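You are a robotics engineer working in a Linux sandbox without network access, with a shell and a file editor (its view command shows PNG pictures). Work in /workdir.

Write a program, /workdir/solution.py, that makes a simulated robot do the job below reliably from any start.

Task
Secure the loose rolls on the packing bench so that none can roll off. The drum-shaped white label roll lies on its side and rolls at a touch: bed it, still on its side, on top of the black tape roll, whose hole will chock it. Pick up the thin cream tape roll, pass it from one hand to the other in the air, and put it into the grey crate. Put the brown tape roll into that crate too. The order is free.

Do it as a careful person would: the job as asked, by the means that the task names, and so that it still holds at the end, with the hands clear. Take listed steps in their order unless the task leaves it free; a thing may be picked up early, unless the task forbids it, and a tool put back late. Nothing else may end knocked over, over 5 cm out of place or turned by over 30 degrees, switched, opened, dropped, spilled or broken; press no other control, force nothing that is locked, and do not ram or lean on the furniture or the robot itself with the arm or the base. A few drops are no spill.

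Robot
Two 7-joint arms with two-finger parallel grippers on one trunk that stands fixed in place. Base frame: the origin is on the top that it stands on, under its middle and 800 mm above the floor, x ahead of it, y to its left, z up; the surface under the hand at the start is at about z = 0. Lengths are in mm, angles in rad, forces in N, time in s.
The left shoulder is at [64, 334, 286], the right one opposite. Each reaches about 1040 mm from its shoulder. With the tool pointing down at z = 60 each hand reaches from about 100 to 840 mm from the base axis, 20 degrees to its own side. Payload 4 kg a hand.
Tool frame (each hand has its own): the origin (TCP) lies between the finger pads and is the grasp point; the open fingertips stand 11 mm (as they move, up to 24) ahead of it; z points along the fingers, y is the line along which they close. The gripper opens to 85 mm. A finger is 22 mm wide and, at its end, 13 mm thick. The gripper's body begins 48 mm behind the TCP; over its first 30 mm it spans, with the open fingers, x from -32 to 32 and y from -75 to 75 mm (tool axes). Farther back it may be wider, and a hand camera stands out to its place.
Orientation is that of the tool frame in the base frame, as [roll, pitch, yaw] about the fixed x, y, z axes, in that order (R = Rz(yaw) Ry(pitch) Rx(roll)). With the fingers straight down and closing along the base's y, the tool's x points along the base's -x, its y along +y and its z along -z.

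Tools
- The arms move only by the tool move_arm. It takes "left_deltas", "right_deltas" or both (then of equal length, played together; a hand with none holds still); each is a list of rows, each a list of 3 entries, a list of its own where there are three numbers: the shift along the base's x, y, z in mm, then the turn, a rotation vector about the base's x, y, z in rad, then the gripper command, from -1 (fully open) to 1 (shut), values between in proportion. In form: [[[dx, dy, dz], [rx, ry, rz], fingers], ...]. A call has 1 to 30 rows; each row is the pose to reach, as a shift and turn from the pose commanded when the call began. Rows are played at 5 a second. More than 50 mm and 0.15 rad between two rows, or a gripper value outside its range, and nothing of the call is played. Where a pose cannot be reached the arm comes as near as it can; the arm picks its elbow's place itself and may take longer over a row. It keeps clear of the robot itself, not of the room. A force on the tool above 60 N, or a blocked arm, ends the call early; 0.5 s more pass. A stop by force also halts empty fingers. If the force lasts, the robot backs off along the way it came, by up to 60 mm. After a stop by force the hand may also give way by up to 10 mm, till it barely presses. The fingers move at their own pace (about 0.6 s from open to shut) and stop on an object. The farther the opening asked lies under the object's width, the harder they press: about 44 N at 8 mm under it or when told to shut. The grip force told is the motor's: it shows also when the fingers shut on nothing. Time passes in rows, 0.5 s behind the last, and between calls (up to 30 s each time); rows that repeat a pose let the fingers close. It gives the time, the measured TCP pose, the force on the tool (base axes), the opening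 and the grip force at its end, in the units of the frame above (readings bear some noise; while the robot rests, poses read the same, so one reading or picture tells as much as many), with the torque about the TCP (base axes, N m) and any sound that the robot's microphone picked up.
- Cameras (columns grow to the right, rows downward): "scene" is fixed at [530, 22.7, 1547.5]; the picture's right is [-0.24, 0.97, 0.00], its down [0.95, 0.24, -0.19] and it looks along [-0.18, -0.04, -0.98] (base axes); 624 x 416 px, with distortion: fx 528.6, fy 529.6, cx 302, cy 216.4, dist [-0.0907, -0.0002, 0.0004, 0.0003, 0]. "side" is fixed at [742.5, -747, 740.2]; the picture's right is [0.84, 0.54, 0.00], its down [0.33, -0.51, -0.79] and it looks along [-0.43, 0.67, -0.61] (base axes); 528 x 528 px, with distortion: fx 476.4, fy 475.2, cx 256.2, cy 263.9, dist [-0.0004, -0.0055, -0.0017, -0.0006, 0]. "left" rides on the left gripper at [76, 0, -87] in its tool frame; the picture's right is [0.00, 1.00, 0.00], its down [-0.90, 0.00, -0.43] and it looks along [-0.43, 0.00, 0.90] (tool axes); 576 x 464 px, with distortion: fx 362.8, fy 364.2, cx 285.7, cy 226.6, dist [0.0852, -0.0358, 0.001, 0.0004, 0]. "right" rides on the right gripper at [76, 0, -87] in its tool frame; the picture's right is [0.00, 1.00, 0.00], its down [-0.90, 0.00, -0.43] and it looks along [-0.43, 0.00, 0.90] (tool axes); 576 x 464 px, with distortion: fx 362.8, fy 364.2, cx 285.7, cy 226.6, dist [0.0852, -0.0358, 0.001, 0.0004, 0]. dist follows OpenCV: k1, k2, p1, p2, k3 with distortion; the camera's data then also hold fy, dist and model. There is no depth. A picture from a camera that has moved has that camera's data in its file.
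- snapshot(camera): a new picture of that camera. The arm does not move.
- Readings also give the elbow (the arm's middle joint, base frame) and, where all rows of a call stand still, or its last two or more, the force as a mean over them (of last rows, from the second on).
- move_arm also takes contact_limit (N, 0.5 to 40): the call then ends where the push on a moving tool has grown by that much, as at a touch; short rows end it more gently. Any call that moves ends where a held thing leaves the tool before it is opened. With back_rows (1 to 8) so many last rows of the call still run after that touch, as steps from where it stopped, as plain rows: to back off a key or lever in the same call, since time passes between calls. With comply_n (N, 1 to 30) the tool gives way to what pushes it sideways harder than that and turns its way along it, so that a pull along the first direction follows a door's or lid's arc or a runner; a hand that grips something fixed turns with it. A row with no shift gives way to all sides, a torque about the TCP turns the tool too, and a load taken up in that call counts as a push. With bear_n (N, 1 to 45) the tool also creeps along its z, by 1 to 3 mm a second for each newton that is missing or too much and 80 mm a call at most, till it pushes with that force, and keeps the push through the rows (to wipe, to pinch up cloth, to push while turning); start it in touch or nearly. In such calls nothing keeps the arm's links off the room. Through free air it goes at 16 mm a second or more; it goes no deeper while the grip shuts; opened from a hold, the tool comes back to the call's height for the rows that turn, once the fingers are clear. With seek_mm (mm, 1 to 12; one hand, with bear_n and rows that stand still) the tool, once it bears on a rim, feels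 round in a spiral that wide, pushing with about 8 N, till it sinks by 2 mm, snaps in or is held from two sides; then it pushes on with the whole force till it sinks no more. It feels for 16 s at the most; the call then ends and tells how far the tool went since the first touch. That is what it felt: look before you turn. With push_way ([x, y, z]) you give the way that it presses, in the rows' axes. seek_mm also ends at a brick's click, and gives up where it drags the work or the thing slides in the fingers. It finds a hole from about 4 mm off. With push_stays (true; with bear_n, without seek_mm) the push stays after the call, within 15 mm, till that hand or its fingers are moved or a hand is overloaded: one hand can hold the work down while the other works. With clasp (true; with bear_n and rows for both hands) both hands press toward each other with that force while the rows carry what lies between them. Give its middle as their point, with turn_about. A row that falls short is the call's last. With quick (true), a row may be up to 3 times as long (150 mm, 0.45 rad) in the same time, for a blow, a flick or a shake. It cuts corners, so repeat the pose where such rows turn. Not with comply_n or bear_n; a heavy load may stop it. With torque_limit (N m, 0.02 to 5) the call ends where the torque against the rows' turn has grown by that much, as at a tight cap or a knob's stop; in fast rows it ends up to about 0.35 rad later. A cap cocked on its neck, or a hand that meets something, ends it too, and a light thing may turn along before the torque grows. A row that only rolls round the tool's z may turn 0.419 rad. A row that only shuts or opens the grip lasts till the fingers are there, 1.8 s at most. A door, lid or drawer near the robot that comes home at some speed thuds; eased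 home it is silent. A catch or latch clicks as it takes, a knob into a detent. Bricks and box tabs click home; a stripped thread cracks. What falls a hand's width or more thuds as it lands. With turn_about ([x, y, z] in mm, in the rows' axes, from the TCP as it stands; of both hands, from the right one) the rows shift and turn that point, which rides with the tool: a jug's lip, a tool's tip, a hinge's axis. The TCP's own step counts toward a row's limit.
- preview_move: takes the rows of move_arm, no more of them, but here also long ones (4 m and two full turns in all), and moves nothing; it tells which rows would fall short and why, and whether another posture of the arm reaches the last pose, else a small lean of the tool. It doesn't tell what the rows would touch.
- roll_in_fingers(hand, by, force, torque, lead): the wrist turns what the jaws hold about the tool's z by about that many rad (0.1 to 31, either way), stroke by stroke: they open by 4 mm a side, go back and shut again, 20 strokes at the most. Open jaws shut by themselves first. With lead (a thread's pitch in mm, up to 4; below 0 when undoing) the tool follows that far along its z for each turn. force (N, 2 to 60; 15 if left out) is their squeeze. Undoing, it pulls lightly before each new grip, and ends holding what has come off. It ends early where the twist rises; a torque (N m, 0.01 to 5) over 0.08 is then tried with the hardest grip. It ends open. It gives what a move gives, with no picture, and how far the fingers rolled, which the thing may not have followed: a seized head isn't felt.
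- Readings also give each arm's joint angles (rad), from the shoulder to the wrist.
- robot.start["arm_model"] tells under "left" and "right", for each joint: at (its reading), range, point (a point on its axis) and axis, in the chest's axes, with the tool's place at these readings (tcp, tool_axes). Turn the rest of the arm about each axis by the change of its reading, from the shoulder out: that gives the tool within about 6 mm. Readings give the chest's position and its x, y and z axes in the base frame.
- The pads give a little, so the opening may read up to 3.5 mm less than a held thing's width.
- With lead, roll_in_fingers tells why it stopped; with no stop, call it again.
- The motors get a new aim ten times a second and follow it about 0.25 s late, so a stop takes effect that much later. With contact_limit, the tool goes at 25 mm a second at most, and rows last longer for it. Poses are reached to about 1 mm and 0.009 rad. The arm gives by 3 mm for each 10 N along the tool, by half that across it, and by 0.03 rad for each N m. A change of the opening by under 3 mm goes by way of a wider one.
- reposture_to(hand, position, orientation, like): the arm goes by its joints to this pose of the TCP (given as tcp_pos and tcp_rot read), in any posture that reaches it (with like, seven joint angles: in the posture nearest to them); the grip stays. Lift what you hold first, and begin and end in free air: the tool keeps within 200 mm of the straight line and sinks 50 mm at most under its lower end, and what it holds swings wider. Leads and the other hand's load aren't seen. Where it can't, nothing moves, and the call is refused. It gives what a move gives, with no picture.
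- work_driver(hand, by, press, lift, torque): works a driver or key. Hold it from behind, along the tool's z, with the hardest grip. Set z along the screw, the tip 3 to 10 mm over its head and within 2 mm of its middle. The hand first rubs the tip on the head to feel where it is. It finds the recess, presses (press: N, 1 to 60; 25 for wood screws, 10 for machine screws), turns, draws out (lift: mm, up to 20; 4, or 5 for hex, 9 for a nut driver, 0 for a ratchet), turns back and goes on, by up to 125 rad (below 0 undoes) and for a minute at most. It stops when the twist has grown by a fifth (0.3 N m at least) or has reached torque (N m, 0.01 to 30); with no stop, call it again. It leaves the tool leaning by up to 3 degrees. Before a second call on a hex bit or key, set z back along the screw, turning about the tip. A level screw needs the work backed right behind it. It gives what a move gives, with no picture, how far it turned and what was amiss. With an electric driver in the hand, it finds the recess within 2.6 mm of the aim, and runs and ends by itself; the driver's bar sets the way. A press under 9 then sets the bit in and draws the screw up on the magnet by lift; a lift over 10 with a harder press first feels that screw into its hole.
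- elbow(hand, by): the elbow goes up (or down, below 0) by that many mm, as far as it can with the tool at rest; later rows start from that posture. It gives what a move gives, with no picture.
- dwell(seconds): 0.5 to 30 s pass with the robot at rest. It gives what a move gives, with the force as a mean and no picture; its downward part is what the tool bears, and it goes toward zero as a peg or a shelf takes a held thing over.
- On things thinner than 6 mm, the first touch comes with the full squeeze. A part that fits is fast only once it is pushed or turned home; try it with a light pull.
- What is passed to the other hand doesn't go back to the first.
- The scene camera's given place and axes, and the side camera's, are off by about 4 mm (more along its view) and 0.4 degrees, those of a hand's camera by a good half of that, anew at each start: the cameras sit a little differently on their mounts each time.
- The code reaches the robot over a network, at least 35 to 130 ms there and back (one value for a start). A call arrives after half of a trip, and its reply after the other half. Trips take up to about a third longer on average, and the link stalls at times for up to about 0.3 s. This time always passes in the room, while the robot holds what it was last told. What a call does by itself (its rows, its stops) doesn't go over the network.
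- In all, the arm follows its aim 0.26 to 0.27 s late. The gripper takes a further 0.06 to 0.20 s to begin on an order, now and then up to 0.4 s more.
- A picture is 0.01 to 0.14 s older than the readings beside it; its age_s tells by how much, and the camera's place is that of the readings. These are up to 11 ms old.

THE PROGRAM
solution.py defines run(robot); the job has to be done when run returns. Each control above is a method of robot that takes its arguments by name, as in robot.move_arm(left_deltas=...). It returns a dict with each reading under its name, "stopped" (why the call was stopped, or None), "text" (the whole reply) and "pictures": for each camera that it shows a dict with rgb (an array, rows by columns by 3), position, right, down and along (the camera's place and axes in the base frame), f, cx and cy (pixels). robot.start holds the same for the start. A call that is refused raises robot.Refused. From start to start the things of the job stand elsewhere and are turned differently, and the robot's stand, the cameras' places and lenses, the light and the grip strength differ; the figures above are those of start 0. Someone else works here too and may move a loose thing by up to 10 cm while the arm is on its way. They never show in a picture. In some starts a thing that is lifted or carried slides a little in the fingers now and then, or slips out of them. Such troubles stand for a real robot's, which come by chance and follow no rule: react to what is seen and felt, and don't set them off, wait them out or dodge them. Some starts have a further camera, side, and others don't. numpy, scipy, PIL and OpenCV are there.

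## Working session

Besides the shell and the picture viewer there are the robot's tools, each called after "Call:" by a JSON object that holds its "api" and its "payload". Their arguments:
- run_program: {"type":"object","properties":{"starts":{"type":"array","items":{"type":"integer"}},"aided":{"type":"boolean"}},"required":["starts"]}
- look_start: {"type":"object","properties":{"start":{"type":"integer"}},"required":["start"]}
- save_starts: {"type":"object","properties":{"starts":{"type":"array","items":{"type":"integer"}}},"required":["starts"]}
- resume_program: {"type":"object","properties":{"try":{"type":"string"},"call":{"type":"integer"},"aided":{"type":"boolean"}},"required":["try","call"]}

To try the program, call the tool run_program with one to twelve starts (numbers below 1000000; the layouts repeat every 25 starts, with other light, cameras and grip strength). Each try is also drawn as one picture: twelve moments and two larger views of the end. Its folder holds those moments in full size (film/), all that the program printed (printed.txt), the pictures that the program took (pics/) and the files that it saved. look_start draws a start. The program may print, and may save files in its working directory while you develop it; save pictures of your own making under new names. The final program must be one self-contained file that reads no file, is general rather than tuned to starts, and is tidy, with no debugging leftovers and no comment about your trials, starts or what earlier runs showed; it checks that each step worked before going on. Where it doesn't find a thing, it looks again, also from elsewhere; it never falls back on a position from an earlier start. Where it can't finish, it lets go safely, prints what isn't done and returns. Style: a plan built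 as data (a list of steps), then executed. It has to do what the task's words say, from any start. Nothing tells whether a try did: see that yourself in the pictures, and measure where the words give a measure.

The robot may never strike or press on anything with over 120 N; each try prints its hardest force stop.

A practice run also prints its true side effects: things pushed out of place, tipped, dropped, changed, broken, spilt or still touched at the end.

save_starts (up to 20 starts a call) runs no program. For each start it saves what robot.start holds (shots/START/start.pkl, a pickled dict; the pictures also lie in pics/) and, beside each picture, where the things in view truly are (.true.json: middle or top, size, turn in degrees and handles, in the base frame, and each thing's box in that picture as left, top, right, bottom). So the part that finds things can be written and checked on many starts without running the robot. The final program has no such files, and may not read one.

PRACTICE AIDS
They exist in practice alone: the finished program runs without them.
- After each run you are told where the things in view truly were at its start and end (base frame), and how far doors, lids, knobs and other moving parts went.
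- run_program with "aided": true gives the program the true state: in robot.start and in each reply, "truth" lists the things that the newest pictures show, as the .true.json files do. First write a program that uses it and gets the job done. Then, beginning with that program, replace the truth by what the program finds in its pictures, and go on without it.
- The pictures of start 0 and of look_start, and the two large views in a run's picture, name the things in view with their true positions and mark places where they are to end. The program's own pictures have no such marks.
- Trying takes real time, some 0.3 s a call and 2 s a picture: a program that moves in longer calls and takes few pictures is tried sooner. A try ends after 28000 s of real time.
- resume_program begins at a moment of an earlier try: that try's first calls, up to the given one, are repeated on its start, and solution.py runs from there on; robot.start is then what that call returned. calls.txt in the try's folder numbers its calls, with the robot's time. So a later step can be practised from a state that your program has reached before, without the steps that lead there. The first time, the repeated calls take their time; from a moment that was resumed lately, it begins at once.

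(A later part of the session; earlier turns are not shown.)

```bash
cd /workdir/dev && ls -la && cat build.sh && cat p1_geometry.py p2_vision.py
```

```text
total 296
drwxr-xr-x 3 agent agent  4096 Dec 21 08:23 .
drwxr-xr-x 7 agent agent  4096 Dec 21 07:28 ..
-rw-r--r-- 1 agent agent  2064 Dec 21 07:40 a.txt
-rw-r--r-- 1 agent agent  2064 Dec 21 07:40 b.txt
-rw-r--r-- 1 agent agent  2426 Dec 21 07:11 base.py
-rwxr-xr-x 1 agent agent   286 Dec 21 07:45 build.sh
-rw-r--r-- 1 agent agent  1391 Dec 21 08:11 data.py
-rw-r--r-- 1 agent agent  3479 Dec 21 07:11 e1.py
-rw-r--r-- 1 agent agent  3302 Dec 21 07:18 e2.py
-rw-r--r-- 1 agent agent   273 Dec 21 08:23 ed.py
-rw-r--r-- 1 agent agent  4238 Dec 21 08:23 fake.py
-rw-r--r-- 1 agent agent  2048 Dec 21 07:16 kin.py
-rw-r--r-- 1 agent agent 70944 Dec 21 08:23 lib.py
-rw-r--r-- 1 agent agent   748 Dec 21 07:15 mont.py
drwxr-xr-x 2 agent agent  4096 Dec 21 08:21 old
-rw-r--r-- 1 agent agent  8457 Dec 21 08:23 p1_geometry.py
-rw-r--r-- 1 agent agent 16518 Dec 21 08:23 p2_vision.py
-rw-r--r-- 1 agent agent  6132 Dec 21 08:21 p3_arm.py
-rw-r--r-- 1 agent agent 11993 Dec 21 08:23 p4_cell.py
-rw-r--r-- 1 agent agent  8389 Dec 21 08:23 p5_look.py
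-rw-r--r-- 1 agent agent 19455 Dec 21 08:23 p6_job.py
-rw-r--r-- 1 agent agent  4146 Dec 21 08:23 probe.py
-rw-r--r-- 1 agent agent   339 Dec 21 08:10 show.py
-rw-r--r-- 1 agent agent   352 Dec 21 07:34 t1.py
-rw-r--r-- 1 agent agent   994 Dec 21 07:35 t2.py
-rw-r--r-- 1 agent agent  1426 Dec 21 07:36 t3.py
-rw-r--r-- 1 agent agent 47445 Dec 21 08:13 t4.pkl
-rw-r--r-- 1 agent agent  1083 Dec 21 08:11 t4.py
-rw-r--r-- 1 agent agent   920 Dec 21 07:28 util.py
#!/bin/bash
cd /workdir/dev; cat p1_*.py p2_*.py p3_*.py p4_*.py p5_*.py p6_*.py > lib.py
if [ "$1" = clean ]; then cp lib.py ../solution.py; else cat lib.py probe.py $1 > ../solution.py; fi
python3 -c "import ast;ast.parse(open('/workdir/solution.py').read())" && wc -l ../solution.py
"""Secures the loose rolls on the packing bench.

The cream tape roll is picked up, passed to the other hand and set down in the crate, the brown
roll follows it, and the label roll is bedded on the black roll.  Things are found by fitting
their outlines to camera pictures; moves are planned on a model of the arms and of what was seen.
Lengths are in mm and angles in rad; a pose is a 4 x 4 matrix in the base frame.
"""
from contextlib import suppress
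from copy import copy
from dataclasses import dataclass, replace
from itertools import chain, product
from typing import Callable

import cv2
import numpy as np
from scipy.spatial.distance import cdist
from scipy.spatial.transform import Rotation

# ---------------------------------------------------------------------------- geometry

X, Y, UP = np.eye(3)
TURN = 2 * np.pi
DEG = np.pi / 180


def unit(v):
    return v / np.maximum(np.linalg.norm(v, axis=-1, keepdims=True), 1e-9)


def dot(a, b):
    return (a * b).sum(-1)


def rotation(vector):
    return cv2.Rodrigues(np.asarray(vector, float))[0]


def rotvec(matrix):
    return Rotation.from_matrix(matrix).as_rotvec()


def across(axis):
    """Two unit vectors square to an axis, or to each of many; the first is horizontal."""
    first = unit(np.cross(axis, UP) + np.where(np.abs(axis[..., 2:]) > 0.9999, X, 0.0))
    second = unit(np.cross(axis, first))
    return np.cross(second, axis), second


def heading(angle):
    return np.stack([np.cos(angle), np.sin(angle), np.zeros_like(angle)], -1)


def circle(centre, axis, radius, count):
    first, second = across(axis)
    angles = np.arange(count)[:, None] * TURN / count
    return centre + radius * (np.cos(angles) * first + np.sin(angles) * second)


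def aligning(a, b):
    """The least rotation that takes unit vector a to unit vector b."""
    normal = np.cross(a, b)
    axis = unit(normal) if np.linalg.norm(normal) > 1e-6 else across(a)[0]
    return rotation(axis * np.arctan2(np.linalg.norm(normal), a @ b))


def make_pose(position, axes):
    pose = np.eye(4)
    pose[:3, :3], pose[:3, 3] = axes, position
    return pose


def tool_pose(position, closing, pointing):
    return make_pose(position, np.column_stack([np.cross(closing, pointing), closing, pointing]))


def shifted(pose, shift):
    return make_pose(pose[:3, 3] + shift, pose[:3, :3])


def backed(pose, distance):
    """The pose drawn back along its fingers."""
    return shifted(pose, -distance * pose[:3, 2])


def transform(pose, points):
    return points @ pose[:3, :3].T + pose[:3, 3]


def gap(a, b):
    """Distance and angle between two poses."""
    cosine = (np.sum(a[:3, :3] * b[:3, :3]) - 1) / 2
    return np.linalg.norm(a[:3, 3] - b[:3, 3]), np.arccos(np.clip(cosine, -1, 1))


def close(a, b, distance, angle):
    return bool(np.all(np.array(gap(a, b)) <= (distance, angle)))


def between(a, b, step, spin=0.0):
    """Poses after a up to b on a straight line, with an extra turn about the vertical."""
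    shift, turn = b[:3, 3] - a[:3, 3], rotvec(b[:3, :3] @ a[:3, :3].T)
    count = max(np.linalg.norm(shift) / step, np.linalg.norm(turn + spin * UP) / 0.09, 1)
    parts = np.linspace(0, 1, int(np.ceil(count)) + 1)[1:]
    return [make_pose(a[:3, 3] + s * shift, rotation(s * spin * UP) @ rotation(s * turn) @ a[:3, :3])
            for s in parts]


def through(corners, step=30.0):
    """Poses after the first corner on straight lines through the others."""
    return [pose for a, b in zip(corners, corners[1:]) for pose in between(a, b, step)]


def corner_distance(a, b):
    """Signed distance to the solid in which both signed distances are negative."""
    return np.hypot(np.maximum(a, 0), np.maximum(b, 0)) + np.minimum(np.maximum(a, b), 0)


# ---------------------------------------------------------------------------- the things


@dataclass(frozen=True)
class Kind:
    """A hollow cylinder: outer radius, radii of its card core and its hole, length."""
    name: str
    radius: float
    core: float
    hole: float
    length: float


CREAM = Kind("cream tape roll", 56.0, 41.2, 38.0, 25.0)
BROWN = Kind("brown tape roll", 53.0, 41.2, 38.0, 48.0)
BLACK = Kind("black tape roll", 57.5, 41.2, 38.0, 48.0)
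LABEL = Kind("label roll", 40.0, 15.0, 12.7, 94.0)
KINDS = (CREAM, BROWN, BLACK, LABEL)


@dataclass(frozen=True, eq=False)
class Roll:
    kind: Kind
    centre: np.ndarray
    axis: np.ndarray
    score: float = 0.0

    def moved(self, pose):
        return replace(self, centre=transform(pose, self.centre), axis=pose[:3, :3] @ self.axis)

    def distance(self, points):
        offset = points - self.centre
        along = offset @ self.axis
        out = np.linalg.norm(offset - along[:, None] * self.axis, axis=1)
        return corner_distance(np.maximum(out - self.kind.radius, self.kind.hole - out),
                               np.abs(along) - self.kind.length / 2)

    @property
    def tilt(self):
        """Angle of the axis from the vertical."""
        return np.arccos(min(1.0, abs(self.axis[2])))

    @property
    def drop(self):
        """Height of the centre over the lowest point."""
        return self.kind.radius * np.sin(self.tilt) + self.kind.length / 2 * np.cos(self.tilt)

    def balls(self):
        """Spheres (x, y, z, radius) that fill the roll."""
        kind = self.kind
        size = min((kind.radius - kind.hole) / 2, 12.0)
        ends = np.linspace(-1, 1, 2 + int(kind.length // 40)) * (kind.length / 2 - size)
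        centres = np.concatenate([circle(self.centre + t * self.axis, self.axis, kind.radius - size, 20)
                                  for t in ends])
        return np.column_stack([centres, np.full(len(centres), size)])

    def motion_to(self, other):
        """The least rigid motion that takes this roll to the other's place."""
        turn = aligning(self.axis, other.axis * np.sign(self.axis @ other.axis + 1e-9))
        return make_pose(other.centre - turn @ self.centre, turn)

    def near(self, other, distance, angle):
        return bool(np.linalg.norm(self.centre - other.centre) <= distance
                    and abs(self.axis @ other.axis) >= np.cos(angle))


@dataclass(frozen=True, eq=False)
class Crate:
    centre: np.ndarray
    axis: np.ndarray
    score: float = 0.0
    OUTER, INNER = (200.0, 150.0), (186.5, 137.0)
    HEIGHT, FLOOR, LIP, WALL = 180.0, 4.5, 40.0, 7.0

    def outside(self, points, half):
        """Signed horizontal distance to a rectangle with these half sizes."""
        offset = points - self.centre
        return corner_distance(np.abs(offset @ self.axis) - half[0],
                               np.abs(offset @ np.cross(UP, self.axis)) - half[1])

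    def distance(self, points):
        inner, height = self.outside(points, self.INNER), points[:, 2] - self.HEIGHT
        wall = corner_distance(np.maximum(-inner, inner - self.WALL), height)
        lip = corner_distance(np.maximum(-inner, self.outside(points, self.OUTER)),
                              np.maximum(height, -height - self.LIP))
        return np.minimum(wall, lip)

    def hides(self, eye, points):
        """Which points lie behind the crate's walls, seen from an eye above its rim."""
        parts = np.linspace(0, 1, 12)[:, None] * (self.HEIGHT - points[:, 2]) / (eye[2] - points[:, 2])
        sides = self.outside(points + parts[..., None] * (eye - points), self.INNER) < 0
        return sides.any(0) & ~sides.all(0)

    def contains(self, roll):
        return bool(self.outside(roll.centre, self.INNER) < 0 and roll.centre[2] < self.HEIGHT - 50)


class Carton:
    """The open cardboard carton: its footprint as seen, with room for its outward flaps."""
    CELL, ORIGIN, CELLS = 10.0, np.array([-200.0, -1000.0]), (120, 200)
    WALLS, FLAPS, OVERHANG = 240.0, 385.0, 62.0

    @classmethod
    def grid(cls):
        x, y = np.indices(cls.CELLS) * cls.CELL + cls.ORIGIN[:, None, None]
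        return np.stack([x, y, np.zeros_like(x)], -1)

    def __init__(self, footprint):
        self.reach = cv2.distanceTransform((~footprint).astype(np.uint8), cv2.DIST_L2, 5) * self.CELL

    def distance(self, points):
        cell = np.clip(np.rint((points[:, :2] - self.ORIGIN) / self.CELL), 0, np.array(self.CELLS) - 1)
        flat = self.reach[tuple(cell.astype(int).T)] - self.CELL / 2
        overhang = np.interp(points[:, 2], [self.WALLS, self.FLAPS], [0, self.OVERHANG])
        return corner_distance(flat - overhang, points[:, 2] - self.FLAPS)


# ---------------------------------------------------------------------------- vision


def blur(image, sigma):
    return cv2.GaussianBlur(image, (0, 0), sigma)


class View:
    """One picture with its camera, its edges, and its colours relative to the bench."""

    def __init__(self, picture, balls=(), white=None, shift=0.0):
        self.rgb = np.asarray(picture["rgb"], np.float32)
        self.position = np.asarray(picture["position"], float) + shift
        self.axes = np.column_stack([picture["right"], picture["down"], picture["along"]])
        self.focal = np.array([picture["f"], picture.get("fy", picture["f"])])
        self.middle = np.array([picture["cx"], picture["cy"]])
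        self.lens = np.asarray(picture.get("dist", np.zeros(5)), float)
        self.open = self._uncovered(circle(ball[:3], unit(ball[:3] - self.position), ball[3], 12)
                                    for ball in balls if (ball[:3] - self.position) @ self.axes[:, 2] > ball[3])
        self.white = self._bench_colour() if white is None else white
        red, green, blue = np.moveaxis(np.log((blur(self.rgb, 0.7) + 4) / (self.white + 4)), -1, 0)
        self.red, self.yellow, self.light = red - green, green - blue, green
        self._sharp = self._edge_field()
        self._fields = {}

    def project(self, points):
        """Pixels of points; those beside or behind the camera fall far outside the picture."""
        local = (points - self.position) @ self.axes
        depth = np.maximum(local[..., 2], 1e-3)
        x, y = np.clip(local[..., 0] / depth, -3, 3), np.clip(local[..., 1] / depth, -3, 3)
        k1, k2, p1, p2, k3 = self.lens
        r = np.minimum(x * x + y * y, 1.5)
        radial = 1 + r * (k1 + r * (k2 + r * k3))
        return np.stack([x * radial + 2 * p1 * x * y + p2 * (r + 2 * x * x),
                         y * radial + 2 * p2 * x * y + p1 * (r + 2 * y * y)], -1) * self.focal + self.middle

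    def pixel_size(self, point):
        return max((point - self.position) @ self.axes[:, 2], 60.0) / self.focal[0]

    @staticmethod
    def sample(image, pixels):
        """Bilinear readings of a map at pixels of any array shape; 0 outside the picture."""
        flat = pixels.reshape(-1, 2).astype(np.float32)
        table = np.pad(flat, ((0, -len(flat) % 1024), (0, 0))).reshape(-1, 1024, 2)
        values = cv2.remap(image.astype(np.float32, copy=False), table, None, cv2.INTER_LINEAR)
        return values.reshape(-1, *image.shape[2:])[:len(flat)].reshape(pixels.shape[:-1] + image.shape[2:])

    def shows(self, points):
        return self.sample(self.open, self.project(points)) > 0.5

    def edges(self, sigma):
        """Edge directions as (cos, sin) of twice the normal's angle, and where the view is open."""
        sigma = 0.6 * 1.4 ** np.clip(np.rint(np.log(sigma / 0.6) / np.log(1.4)), 0, 9)
        if sigma not in self._fields:
            self._fields[sigma] = np.dstack([blur(self._sharp, sigma) * self.open[..., None], self.open])
        return self._fields[sigma]

    def past(self, roll):
        """This view less what a roll covers."""
        rims = [circle(roll.centre + end * (roll.kind.length / 2 + 1.5) * roll.axis, roll.axis, roll.kind.radius + 2, 24)
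                for end in (-1, 1)]
        view = copy(self)
        view.open, view._fields = self.open * self._uncovered([np.concatenate(rims)]), {}
        return view

    def _uncovered(self, covers):
        """1 where the picture is not covered by the hull of any of these sets of points."""
        mask = np.zeros(self.rgb.shape[:2], np.float32)
        mask[2:-2, 2:-2] = 1
        for points in covers:
            cv2.fillConvexPoly(mask, cv2.convexHull(np.rint(self.project(points)).astype(np.int32)), 0)
        return mask

    def _bench_colour(self):
        pixels = self.rgb[(self.open > 0) & (self.rgb.max(-1) < 252)]
        low, high = np.percentile(pixels[:, 1], [60, 90])
        return np.median(pixels[(pixels[:, 1] >= low) & (pixels[:, 1] <= high)], axis=0)

    def _edge_field(self):
        smooth = blur(self.rgb, 0.7)
        gx, gy = cv2.Scharr(smooth, -1, 1, 0) / 32, cv2.Scharr(smooth, -1, 0, 1) / 32
        xx, yy, xy = (gx * gx).mean(-1), (gy * gy).mean(-1), (gx * gy).mean(-1)
        slope = np.sqrt(xx + yy)
        ridge = np.maximum(slope - blur(slope, 2.0), 0)
        strength = ridge / (cv2.dilate(ridge, np.ones((3, 3), np.uint8)) + 1.2)
        return np.dstack([xx - yy, 2 * xy]) * (strength / (xx + yy + 1e-6))[..., None]


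def edge_score(view, outline, sigma, needed=0.6):
    """How well each of many outlines (points, tangents, weights) lies on the picture's edges."""
    points, tangents, weights = outline
    pixels = view.project(points)
    du, dv = np.moveaxis(view.project(points + 0.2 * tangents) - pixels, -1, 0)
    field = view.sample(view.edges(sigma), pixels)
    match = (field[..., 0] * (dv * dv - du * du) - 2 * field[..., 1] * du * dv) / (du * du + dv * dv + 1e-9)
    return dot(weights, match) / np.maximum(dot(weights, field[..., 2]), needed * weights.sum(-1) + 1e-9)


def roll_outline(kind, centres, axes, eye, count):
    """The edges of a roll that face the eye, for many placings at once."""
    axes = axes * np.where(dot(eye - centres, axes) < 0, -1, 1)[:, None]
    first, second = across(axes)
    angles = (np.arange(count) + 0.5)[:, None] * TURN / count
    out = np.cos(angles) * first[:, None] + np.sin(angles) * second[:, None]
    around = np.cos(angles) * second[:, None] - np.sin(angles) * first[:, None]
    half = (axes * kind.length / 2)[:, None]
    near, far = centres[:, None] + half, centres[:, None] - half
    height = dot(eye - near, axes[:, None])
    aside = eye - near - height[..., None] * axes[:, None]
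    facing = dot(aside, out)
    face = np.clip(12 * height / np.linalg.norm(eye - near, axis=-1), 0, 1) * np.ones(count)
    wall = (facing > kind.radius) * 1.0
    share = (kind.length / (np.maximum(height, 0) + kind.length))[..., None]
    visible = np.linalg.norm((1 - share) * kind.hole * out + share * aside, axis=-1) < kind.hole - 1
    inner = 0.7 * kind.hole / 38
    parts = [(near + kind.radius * out, around, np.maximum(face, wall)),
             (far + kind.radius * out, around, wall),
             (near + kind.core * out, around, inner * face),
             (near + kind.hole * out, around, inner * face),
             (far + kind.hole * out, around, inner * face * visible)]
    distance = np.linalg.norm(aside, axis=-1, keepdims=True)
    cosine = np.minimum(kind.radius / np.maximum(distance, 1e-6), 1)
    steps = np.linspace(-0.9, 0.9, max(2, round(count * kind.length / TURN / kind.radius)))[:, None]
    for side in (-1, 1):
        flank = cosine * unit(aside) + side * np.sqrt(1 - cosine ** 2) * np.cross(axes[:, None], unit(aside))
        line = centres[:, None] + kind.radius * flank + steps * half
        slant = np.clip(2 * (distance - kind.radius) / (np.abs(height)[..., None] + kind.length), 0, 1)
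        parts.append((line, np.broadcast_to(axes[:, None], line.shape), slant[..., 0] * np.ones(len(steps))))
    return [np.concatenate(part, axis=1) for part in zip(*parts)]


def crate_outline(centres, axes, count):
    """The outer and inner edges of the crate's rim, for many placings at once."""
    steps = np.linspace(-0.88, 0.88, count)[:, None]
    ways = axes[:, None], np.cross(UP, axes)[:, None]
    points, tangents = [], []
    for half, i, side in product((Crate.OUTER, Crate.INNER), (0, 1), (-1, 1)):
        points.append(centres[:, None] + Crate.HEIGHT * UP + side * half[i] * ways[i]
                      + steps * half[1 - i] * ways[1 - i])
        tangents.append(np.broadcast_to(ways[1 - i], points[-1].shape))
    points = np.concatenate(points, axis=1)
    return points, np.concatenate(tangents, axis=1), np.ones(points.shape[:2])


def colour_share(view, mask, points):
    """For each row of points, the share of the visible ones that lie in the mask."""
    pixels = view.project(points)
    seen = view.sample(view.open, pixels)
    return dot(view.sample(mask, pixels), seen) / np.maximum(seen.sum(-1), 0.3 * seen.shape[-1])


def roll_colour(view, kind, centres, axes):
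    """From 0 to 1: whether the picture has this roll's colour at each of many placings."""
    red, yellow, light = view.red, view.yellow, view.light
    mask, needed = {
        CREAM: lambda: ((light > -0.6) & (red < 0.09) & (yellow > -0.12) & (yellow < 0.2), 0.85),
        BROWN: lambda: ((red > 0.15) & (yellow > 0.33), 0.3),
        BLACK: lambda: ((light < -0.42) & (red < 0.09) & (yellow < 0.13), 0.65),
        LABEL: lambda: ((red < 0.09) & ((light > -0.15) | ((light > -0.7) & (yellow > 0.14))), 0.7),
    }[kind]()
    sight = view.position - centres
    axes = axes * np.where(dot(sight, axes) < 0, -1, 1)[:, None]
    first, second = across(axes)
    angles = np.arange(12)[:, None] * TURN / 12
    out = np.cos(angles) * first[:, None] + np.sin(angles) * second[:, None]
    face = (centres + axes * kind.length / 2)[:, None] + (kind.radius + kind.core) / 2 * out
    towards = unit(sight - dot(sight, axes)[:, None] * axes)[:, None]
    wall = (centres[:, None] + kind.radius * unit(towards + 0.7 * out)
            + 0.35 * kind.length * np.cos(5 * angles) * axes[:, None])
    frontal = np.clip(2 * dot(unit(sight), axes) - 0.4, 0, 1)
    share = frontal * colour_share(view, mask, face) + (1 - frontal) * colour_share(view, mask, wall)
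    return np.minimum(share / needed, 1)


def climb(score, spread, pixel, rounds=12, tries=140):
    """The offset that gives the best score, by the cross-entropy method from coarse to fine."""
    random = np.random.default_rng(0)
    spread = np.asarray(spread, float)
    mean, shape = np.zeros(len(spread)), np.eye(len(spread))
    for sigma in np.geomspace(max(0.5 * spread[:3].max() / pixel, 0.6), 0.6, rounds):
        draws = mean + random.standard_normal((tries, len(spread))) @ np.linalg.cholesky(shape).T
        draws[0] = mean
        best = draws[np.argsort(-score(draws * spread, sigma))[:tries // 8]]
        centred = best - mean
        mean, shape = best.mean(0), 0.25 * shape + 0.75 * centred.T @ centred / len(best)
    return mean * spread


def nudged(thing, offsets):
    """Centres and axes of a thing under many offsets (shift, rotation vector)."""
    return thing.centre + offsets[:, :3], Rotation.from_rotvec(offsets[:, 3:]).apply(thing.axis)


def fit_roll(view, guess, shift, lift, tip, needed=0.6):
    """The roll's best fit near a guess that may be off sideways, in height and in tilt."""
    def score(offsets, sigma):
        outline = roll_outline(guess.kind, *nudged(guess, offsets), view.position, 40)
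        return edge_score(view, outline, sigma, needed)

    pixel = view.pixel_size(guess.centre)
    swing = max(tip, 6 * DEG) if guess.tilt > 10 * DEG else tip
    offset = climb(score, [shift, shift, lift, tip, tip, swing], pixel, 16 if tip else 11)[None]
    centres, axes = nudged(guess, offset)
    return Roll(guess.kind, centres[0], axes[0], float(score(offset, 0.6)[0]))


def peaks(centres, scores, count, apart):
    """Indices of the best scores whose places keep a distance."""
    scores, chosen = scores.copy(), []
    while len(chosen) < count and len(scores) and scores.max() > 0:
        chosen.append(int(scores.argmax()))
        scores[np.linalg.norm(centres - centres[chosen[-1]], axis=1) < apart] = 0
    return chosen


def best(fits):
    return max((fit for fit in fits if fit), key=lambda fit: fit.score, default=None)


def in_batches(function, *arrays, size=4000):
    return np.concatenate([function(*(a[i:i + size] for a in arrays))
                           for i in range(0, len(arrays[0]), size)] or [np.zeros(0)])


def places(middle, reach, step):
    x, y = np.meshgrid(*(np.arange(m - r, m + r + 1, step) for m, r in zip(middle, np.ones(2) * reach)))
    return np.stack([x.ravel(), y.ravel(), np.zeros(x.size)], -1)


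def search_roll(view, kind, middle, reach, tilt, floor=0.0, free=False):
    """Fits, by outline and colour, of a roll that rests at about this tilt on a floor, anywhere in a region."""
    height = floor + Roll(kind, UP, np.cos(tilt) * UP + np.sin(tilt) * X).drop
    step = 4.0 if tilt == 0 else 7.0
    spots = places(middle, reach, step) + height * UP
    spots = spots[view.sample(np.ones_like(view.open), view.project(spots)) > 0.5]
    if not len(spots):
        return []
    yaws = np.arange(0, np.pi if tilt > 85 * DEG else TURN, 12 * DEG if tilt else TURN)
    ways = np.cos(tilt) * UP + np.sin(tilt) * heading(yaws)
    centres, axes = np.repeat(spots, len(ways), axis=0), np.tile(ways, (len(spots), 1))
    colours = in_batches(lambda c, a: roll_colour(view, kind, c, a), centres, axes, size=20000)
    centres, axes, colours = (a[colours > 0.7] for a in (centres, axes, colours))
    sigma = 0.55 * step / view.pixel_size(np.median(spots, axis=0))
    scores = colours * in_batches(
        lambda c, a: edge_score(view, roll_outline(kind, c, a, view.position, 14), sigma), centres, axes)
    fits = [fit_roll(view, Roll(kind, centres[i], axes[i]), step, 8.0 if free else 2.0, 8 * DEG * free)
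            for i in peaks(centres, scores, 4, 15.0)]
    return [replace(fit, score=fit.score * float(roll_colour(view, kind, fit.centre[None], fit.axis[None])[0]))
            for fit in fits]


def fit_crate(view, guess, shift, needed=0.6):
    def score(offsets, sigma):
        return edge_score(view, crate_outline(*nudged(guess, offsets), 20), sigma, needed)

    offset = climb(score, [shift, shift, 2, 0, 0, shift / 200], view.pixel_size(guess.centre + Crate.HEIGHT * UP))
    centres, axes = nudged(guess, offset[None])
    return Crate(centres[0] * [1, 1, 0], axes[0], float(score(offset[None], 0.6)[0]))


def search_crate(view, middle, reach):
    """The best fit of a grey crate anywhere in a region."""
    grey = ((view.yellow < -0.02) & (view.light < -0.1)) | ((view.yellow < 0.06) & (view.light < -0.5))
    spots = places(middle, reach, 10.0)
    disc = np.concatenate([r * heading(np.arange(10) * TURN / 10) for r in (60, 125)]) + Crate.HEIGHT * UP
    spots = spots[colour_share(view, grey, spots[:, None] + disc) > 0.5]
    if not len(spots):
        return None
    ways = heading(np.arange(0, np.pi, 4 * DEG))
    centres, axes = np.repeat(spots, len(ways), axis=0), np.tile(ways, (len(spots), 1))
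    sigma = 5 / view.pixel_size(np.median(spots, axis=0) + Crate.HEIGHT * UP)
    scores = in_batches(lambda c, a: edge_score(view, crate_outline(c, a, 6), sigma), centres, axes)
    fits = [fit_crate(view, Crate(centres[i], axes[i]), 6.0) for i in peaks(centres, scores, 8, 12.0)]
    return best(fits)


def find_carton(views):
    """The bench cells that look like cardboard in some view and like bare bench in none."""
    grid = Carton.grid()
    card, bare = np.zeros(Carton.CELLS, bool), np.zeros(Carton.CELLS, bool)
    for view in views:
        pixels = view.project(grid)
        card |= view.sample(view.open * (view.red > 0.14) * (view.yellow > 0.15), pixels) > 0.5
        bare |= view.sample(view.open * (view.red < 0.06) * (view.light > -0.3), pixels) > 0.5
    solid = cv2.morphologyEx((card & ~bare).astype(np.uint8), cv2.MORPH_CLOSE, np.ones((3, 3), np.uint8))
    _, blobs, stats, _ = cv2.connectedComponentsWithStats(
        cv2.morphologyEx(solid, cv2.MORPH_OPEN, np.ones((3, 3), np.uint8)))
    large = np.flatnonzero(stats[1:, cv2.CC_STAT_AREA] * Carton.CELL ** 2 > 200 ** 2) + 1
    return Carton(np.isin(blobs, large))


def camera_offset(view, pose, opening):
    """How far a hand camera sits from its given place (tool axes), told by the open pads in its picture."""
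    half, points, tangents = opening / 2, [], []
    for side in (-1, 1):
        for start, end in (((-11, half, -22), (-11, half, 4)), ((11, half + 7.2, -10), (11, half + 7.2, 7)),
                           ((-6, half, 11), (6, half, 11)), ((11, half + 1, -26.5), (11, half + 6, -26.5))):
            start, end = np.array([start, end]) * [1, side, 1]
            points.append(np.linspace(start, end, 12))
            tangents.append(np.tile(unit(end - start), (12, 1)))
    points, tangents = np.concatenate(points), np.concatenate(tangents) @ pose[:3, :3].T

    def score(offsets, sigma):
        seen = transform(pose, points - offsets[:, None])
        return edge_score(view, (seen, tangents, np.ones(seen.shape[:2])), sigma)

    offset = climb(score, [3.0, 3.0, 3.0], 0.25, rounds=18, tries=240)
    return offset, float(score(offset[None], 0.6)[0])
```

```bash
cd /workdir/dev && cat p3_arm.py p4_cell.py
```

```text
# ---------------------------------------------------------------------------- arm and hand

OPEN = 85.0
# Angles kept from the joints' ends, by choice and at the least; the third keeps the elbow up.
ROOMY = np.array([0.45, 0.3, 2.35, 0.08, 0.45, 0.12, 0.45])
TIGHT = np.array([0.1, 0.1, 1.85, 0.03, 0.1, 0.05, 0.1])
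SWIVELS = (0.0, 0.5, -0.5)  # twists of the upper arm that are tried


def fingertip(opening):
    """How far the fingertips stand ahead of the TCP."""
    return np.sqrt(57.0 ** 2 - (opening / 2 - 5.2) ** 2) - 32.1


def finger_balls(opening):
    """Spheres (x, y, z, radius) that cover the fingers, in tool axes."""
    half, tip = opening / 2, fingertip(opening)
    pad = [(5, half + 6, tip - z, 6.5) for z in (6.5, 15, 24, 33)]
    return np.array([(sx * x, sy * y, z, r) for (x, y, z, r), sx, sy in product(pad, (-1, 1), (-1, 1))])


def body_balls(opening):
    """Spheres that cover the finger links, the gripper's body, its camera and the wrist."""
    half, tip = opening / 2, fingertip(opening)
    joint, root = np.array([half + 23, tip - 51]), np.array([57.0 + 0.06 * opening, -66 - 0.22 * opening])
    links = [(7, half + 9, tip - 45, 9)] + [(6, *(joint + s * (root - joint)), 11) for s in (0, 0.33, 0.67, 1)]
    links += [(8, 36, -82, 24), (8, 12, -82, 24)]
    paired = [(sx * x, sy * y, z, r) for (x, y, z, r), sx, sy in product(links, (-1, 1), (-1, 1))]
    mounted = [(83, y, -100, 21) for y in (-6, 6)] + [(52, 0, -115, 16)] + [(55, y, -152, 23) for y in (-26, 0, 26)]
    mounted += [(-39, y, z, 17) for y, z in product((-10, 10), (-94, -112))]
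    wrist = [(0, 0, -z, 43) for z in (112, 140, 170, 200, 230, 260)] + [(0, 0, -305, 60)]
    return np.array(paired + mounted + wrist)


def carried(balls, poses):
    """Spheres given in tool axes, placed at each of some poses."""
    poses = np.reshape(poses, (-1, 4, 4))
    centres = np.einsum("pij,bj->pbi", poses[:, :3, :3], balls[:, :3]) + poses[:, None, :3, 3]
    return np.column_stack([centres.reshape(-1, 3), np.tile(balls[:, 3], len(poses))])


class Arm:
    """The kinematics of one arm."""

    def __init__(self, start, side):
        model = start["arm_model"][side]
        chest = make_pose(start["chest position"], np.array(start["chest axes"]).T)
        self.zero, self.range = np.array(model["at"]), np.array(model["range"])
        self.points = transform(chest, np.array(model["point"]))
        self.axes = unit(np.array(model["axis"]) @ chest[:3, :3].T)
        self.tool = chest @ make_pose(model["tcp"], np.array(model["tool_axes"]).T)
        self.wrist = np.linalg.norm(self.points[5] - self.tool[:3, 3])

    def forward(self, joints):
        """The tool's pose, a point on each joint's axis, and the axes."""
        turn, shift = np.eye(3), np.zeros(3)
        points, axes = np.empty((2, 7, 3))
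        for i, change in enumerate(joints - self.zero):
            points[i], axes[i] = turn @ self.points[i] + shift, turn @ self.axes[i]
            turn = turn @ rotation(self.axes[i] * change)
            shift = points[i] - turn @ self.points[i]
        return make_pose(shift, turn) @ self.tool, points, axes

    def _step(self, joints, goal, drift):
        pose, points, axes = self.forward(joints)
        jacobian = np.vstack([np.cross(axes, pose[:3, 3] - points).T / 1000, axes.T])
        error = np.append((goal[:3, 3] - pose[:3, 3]) / 1000, rotvec(goal[:3, :3] @ pose[:3, :3].T))
        change = drift + jacobian.T @ np.linalg.solve(jacobian @ jacobian.T + 1e-5 * np.eye(6),
                                                      error - jacobian @ drift)
        return joints + change * min(1.0, 0.4 / max(np.abs(change).max(), 1e-9)), np.linalg.norm(error)

    def room(self, joints):
        return np.minimum(joints - self.range[:, 0], self.range[:, 1] - joints)

    def follow(self, joints, poses, margin):
        """The postures that the controller goes through along poses, or None if one is out of reach."""
        postures = []
        for pose in poses:
            for _ in range(3):
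                joints, error = self._step(joints, pose, np.zeros(7))
            if error > 0.002 or np.any(self.room(joints) < margin):
                return None
            postures.append(joints)
        return postures

    def posture(self, pose, swivel):
        """An elbow-up posture for a pose, with the upper arm twisted by about this angle."""
        out = backed(pose, self.wrist)[:3, 3] - self.points[0]
        joints = np.array([np.arctan2(out[1], out[0]) * self.axes[0, 2], 0.5, 0, 1.5, 0, 1.1, 0])
        for strength in [0.5] * 30 + [0.0] * 3:
            joints, _ = self._step(joints, pose, strength * (swivel - joints[2]) * np.eye(7)[2])
        return (joints + np.pi) % TURN - np.pi

    def stretch(self, pose):
        """Distance from the shoulder to the wrist."""
        return np.linalg.norm(backed(pose, self.wrist)[:3, 3] - self.points[1])

    def spans(self, pose):
        return 262 < self.stretch(pose) < 722

    def leaned(self, pose, angle):
        """The pose with its fingers tipped away from the shoulder."""
        hinge = unit(np.cross(pose[:3, 3] - self.points[1], UP))
        return make_pose(pose[:3, 3], rotation(angle * hinge) @ pose[:3, :3])

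    def lifted(self, pose, height):
        """The pose raised to at least this height, leaned if the arm would have to stretch out."""
        if height <= pose[2, 3]:
            return pose
        poses = [self.leaned(shifted(pose, (height - pose[2, 3]) * UP), lean * DEG) for lean in (0, 10, 20, 30)]
        return next((pose for pose in poses if self.stretch(pose) < 695), poses[-1])

    def balls(self, joints):
        """Spheres that cover the upper arm and the forearm."""
        points = self.forward(joints)[1]
        centres = np.concatenate([np.linspace(points[1], points[3], 8), np.linspace(points[3], points[5], 7)[1:]])
        return np.column_stack([centres, np.full(len(centres), 60.0)])

    def column(self):
        """Spheres that cover the arm's fixed foot."""
        return np.array([[*self.points[0, :2], z, 55.0] for z in np.linspace(0, self.points[1, 2], 7)])


# ---------------------------------------------------------------------------- moving


class Setback(Exception):
    """Something went wrong that a fresh look and another try may mend."""


class Hand:
    """One arm with its gripper and camera, and what it holds (in tool axes)."""

    def __init__(self, start, side):
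        self.side, self.arm = side, Arm(start, side)
        outward = np.sign(self.arm.points[0, 1])
        self.home = tool_pose([410, 400 * outward, 485], X * outward, -UP)
        self.asked, self.load, self.width = OPEN, None, 0.0
        self.camera_offset, self.white = np.zeros(3), None
        self.read(start)

    def read(self, reply):
        axes = Rotation.from_euler("xyz", reply[f"{self.side}_tcp_rot"]).as_matrix()
        self.pose = make_pose(reply[f"{self.side}_tcp_pos"], axes)
        self.joints = np.array(reply[f"{self.side}_joint angles"], float)
        self.opening = float(reply[f"{self.side}_opening"])

    def row(self, pose):
        """The row of move_arm that leads to a pose."""
        return [(pose[:3, 3] - self.pose[:3, 3]).tolist(), rotvec(pose[:3, :3] @ self.pose[:3, :3].T).tolist(),
                1 - 2 * self.asked / OPEN]

    def shape(self, opening):
        """Spheres that cover the hand and its load, in tool axes."""
        return np.vstack([finger_balls(opening), body_balls(opening)] + ([self.load.balls()] if self.load else []))

    def balls(self):
        """Spheres that cover the hand and the whole arm as they stand."""
        hand = carried(np.vstack([finger_balls(self.opening), body_balls(self.opening)]), self.pose)
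        return np.vstack([hand, self.arm.balls(self.joints), self.arm.column()])

    def held(self):
        """The load in the base frame."""
        return self.load and self.load.moved(self.pose)


@dataclass(eq=False)
class Option:
    """A pose to travel to, with the poses that the hand must be able to go through from there."""
    cost: float
    hand: Hand
    poses: list
    opening: float = OPEN  # taken on arrival, if the hand is empty


class Mover:
    """Plans and plays moves that keep clear of what is known."""
    CRUISE, HIGH, MARGIN = 290.0, 440.0, 15.0
    MAST = np.array([[*point, 60.0] for point in np.linspace([0, 0, 0], [-120, 0, 900], 16)])

    def __init__(self, robot):
        self.robot = robot
        self.hands = self.left, self.right = Hand(robot.start, "left"), Hand(robot.start, "right")
        self.rolls, self.crate, self.carton = {}, None, None
        self.last_place = {}
        self.doubt = 0  # grows with setbacks in a row, so that other options get their turn
        self.random = np.random.default_rng(0)

    def other(self, hand):
        return self.left if hand is self.right else self.right

    def nearest(self, point):
        return sorted(self.hands, key=lambda hand: np.linalg.norm(hand.arm.points[0] - point))

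    def holder(self, kind):
        return next((hand for hand in self.hands if hand.load and hand.load.kind is kind), None)

    def floor(self, point):
        return Crate.FLOOR if self.crate and self.crate.outside(point, Crate.INNER) < 0 else 0.0

    def clearance(self, hand, balls, poses=np.eye(4), skip=None):
        """For each pose, the least distance from these spheres to the things and to the rest of the robot."""
        placed = carried(balls, poses)
        points = placed[:, :3]
        other = self.other(hand)
        robot = np.vstack([other.balls(), self.MAST])
        distance = (cdist(points, robot[:, :3]) - robot[:, 3]).min(1)
        rolls = [roll for roll in (other.held(), *self.rolls.values()) if roll and roll.kind is not skip]
        for solid in filter(None, [self.crate, self.carton, *rolls]):
            distance = np.minimum(distance, solid.distance(points))
        return (distance - placed[:, 3]).reshape(-1, len(balls)).min(1)

    # ---- playing

    def take(self, reply):
        """Takes in the readings of a reply; a held roll that has left the fingers is a setback."""
        for hand in self.hands:
            hand.read(reply)
        for hand in self.hands:
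            if hand.load and hand.opening < hand.width - 5:
                hand.read(self.robot.dwell(seconds=1))
                if hand.opening < 8:
                    roll, hand.load = hand.held(), None
                    self.last_place[roll.kind] = roll.centre
                    self.set_fingers(hand, hand.width + 10)
                    raise Setback(f"the {roll.kind.name} slipped out of the {hand.side} hand")
                hand.width = hand.opening
        return reply

    def wait(self, seconds):
        self.take(self.robot.dwell(seconds=seconds))

    def play(self, hand, poses, **limits):
        """Moves through poses; tells whether a touch or a stop ended it early."""
        for first in range(0, len(poses), 30):
            part = poses[first:first + 30]
            rows = {f"{hand.side}_deltas": [hand.row(pose) for pose in part]}
            if self.take(self.robot.move_arm(**rows, **limits))["stopped"]:
                return True
            if not close(hand.pose, part[-1], 8, 4 * DEG):
                raise Setback(f"the {hand.side} arm fell short")
        return False

    def move(self, hand, *corners, step=30.0):
        if self.play(hand, through([hand.pose, *corners], step)):
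            raise Setback(f"the {hand.side} arm was stopped")

    def feel(self, hand, *corners, force=4.0, step=4.0):
        """Moves slowly until a touch; tells whether there was one."""
        return self.play(hand, through([hand.pose, *corners], step), contact_limit=force)

    def set_fingers(self, hand, opening):
        hand.asked = float(np.clip(opening, 0, OPEN))
        self.play(hand, [hand.pose])

    def _travel(self, hand, route):
        """Plays a route: lists of poses, and (pose, posture) pairs that are reached by the joints."""
        for leg in route:
            if isinstance(leg, tuple):
                pose, joints = leg
                reply = self.robot.reposture_to(
                    hand=hand.side, position=pose[:3, 3].tolist(), like=joints.tolist(),
                    orientation=Rotation.from_matrix(pose[:3, :3]).as_euler("xyz").tolist())
                stopped = self.take(reply)["stopped"]
            else:
                stopped = self.play(hand, leg)
            if stopped:
                raise Setback(f"the {hand.side} arm was stopped on its way")

    # ---- planning

    def choose(self, options, purpose):
        """Travels to the cheapest option that can be reached, and returns it."""
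        trials = [(option.cost + extra + 8 * self.doubt * self.random.random(), option, margin, planners)
                  for option in options if all(map(option.hand.arm.spans, option.poses))
                  for extra, margin, planners in ((0, ROOMY, [self._by_line]), (3, ROOMY, [self._by_joints]),
                                                  (22, TIGHT, [self._by_line, self._by_joints]))]
        for _, option, margin, planners in sorted(trials, key=lambda trial: trial[0])[:1200]:
            hand, goal = option.hand, option.poses[0]
            if not any(self._onward(option, hand.arm.posture(goal, swivel), margin) for swivel in SWIVELS):
                continue
            for route in chain.from_iterable(planner(option, margin) for planner in planners):
                with suppress(self.robot.Refused):
                    self._travel(hand, route)
                    if not hand.load and abs(hand.asked - option.opening) > 1:
                        self.set_fingers(hand, option.opening)
                    return option
                break
        raise Setback(f"no clear way to {purpose}")

    def park(self, hand):
        if not close(hand.pose, hand.home, 10, 5 * DEG):
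            self.choose([Option(0, hand, [hand.home])], "the rest pose")

    def _legs(self, hand, corners, spin=0.0):
        """Straight legs through corners; the extra turn is made on the one that turns most."""
        pairs = [(a, b) for a, b in zip(corners, corners[1:]) if not close(a, b, 0.5, 0.005)]
        turning = max(pairs, key=lambda pair: gap(*pair)[::-1], default=None)
        return [between(*pair, 30.0 if hand.load else 42.0, spin * (pair is turning)) for pair in pairs]

    def _hand_free(self, hand, poses):
        """Whether hand and load keep their distance on the way, as far as its ends allow."""
        room = self.clearance(hand, hand.shape(hand.opening), np.array(poses))
        return room.min() >= min(self.MARGIN, room[0] - 1, max(room[-1] - 1, 2))

    def _arm_free(self, hand, postures):
        links = np.vstack([hand.arm.balls(joints) for joints in postures[::-2]])
        return self.clearance(hand, links)[0] > 10 and links[:, 2].min() > 170

    def _onward(self, option, joints, margin):
        """Whether the arm can go through the option's poses from this posture."""
        postures = option.hand.arm.follow(joints, option.poses[:1] + through(option.poses, 50.0), margin)
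        return bool(postures) and self._arm_free(option.hand, postures)

    def _by_line(self, option, margin):
        """Routes of straight lines, directly or over the things."""
        hand, arm, start, goal = option.hand, option.hand.arm, option.hand.pose, option.poses[0]
        yaw = rotvec(goal[:3, :3] @ start[:3, :3].T)[2]
        spins = [0.0] + [-TURN * np.sign(yaw)] * bool(abs(yaw) > 2.0)
        for spin, height in product(spins, (0, self.CRUISE, self.HIGH)):
            legs = self._legs(hand, [start, arm.lifted(start, height), arm.lifted(goal, height), goal], spin)
            poses = [start] + sum(legs, [])
            if self._hand_free(hand, poses):
                postures = arm.follow(hand.joints, poses, np.minimum(margin, arm.room(hand.joints) - 0.05))
                if (postures and self._arm_free(hand, postures) and self._onward(option, postures[-1], margin)
                        and self._previewed(hand, poses + through(option.poses))):
                    yield legs

    def _by_joints(self, option, margin):
        """Routes that rise, swing the joints to an elbow-up posture, and sink."""
        hand, arm, goal = option.hand, option.hand.arm, option.poses[0]
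        for height, swivel in product((self.CRUISE + 40, self.HIGH), SWIVELS):
            before, after = arm.lifted(hand.pose, height), arm.lifted(goal, height)
            up, down = self._legs(hand, [hand.pose, before]), self._legs(hand, [after, goal])
            arrival = arm.posture(after, swivel)
            rising = arm.follow(hand.joints, [hand.pose] + sum(up, []), 0.0)
            sinking = arm.follow(arrival, [after] + sum(down, []), margin)
            if rising and sinking and self._onward(option, sinking[-1], margin):
                postures = rising + list(np.linspace(rising[-1], arrival, 30)) + sinking
                poses = np.array([arm.forward(joints)[0] for joints in postures])
                swing = poses[len(rising):-len(sinking), :3, 3]
                direct = (cdist(swing, np.linspace(swing[0], swing[-1], 30)).min(1).max() < 180
                          and swing[:, 2].min() > swing[[0, -1], 2].min() - 40)
                if direct and self._hand_free(hand, poses) and self._arm_free(hand, postures):
                    yield up + [(after, arrival)] + down

    def _previewed(self, hand, poses):
        """Whether the robot itself finds these poses within reach."""
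        rows, turn = [], np.zeros(3)
        for index in np.unique(np.linspace(0, len(poses) - 1, 30).astype(int)):
            shift, plain, fingers = hand.row(poses[index])
            turns = [plain + k * TURN * unit(np.array(plain)) for k in (0, -1, 1)]
            turn = turns[np.linalg.norm(turns - turn, axis=1).argmin()]
            rows.append([shift, turn.tolist(), fingers])
        with suppress(self.robot.Refused):
            return "fall short" not in self.robot.preview_move(**{f"{hand.side}_deltas": rows})["text"]
        return False
```

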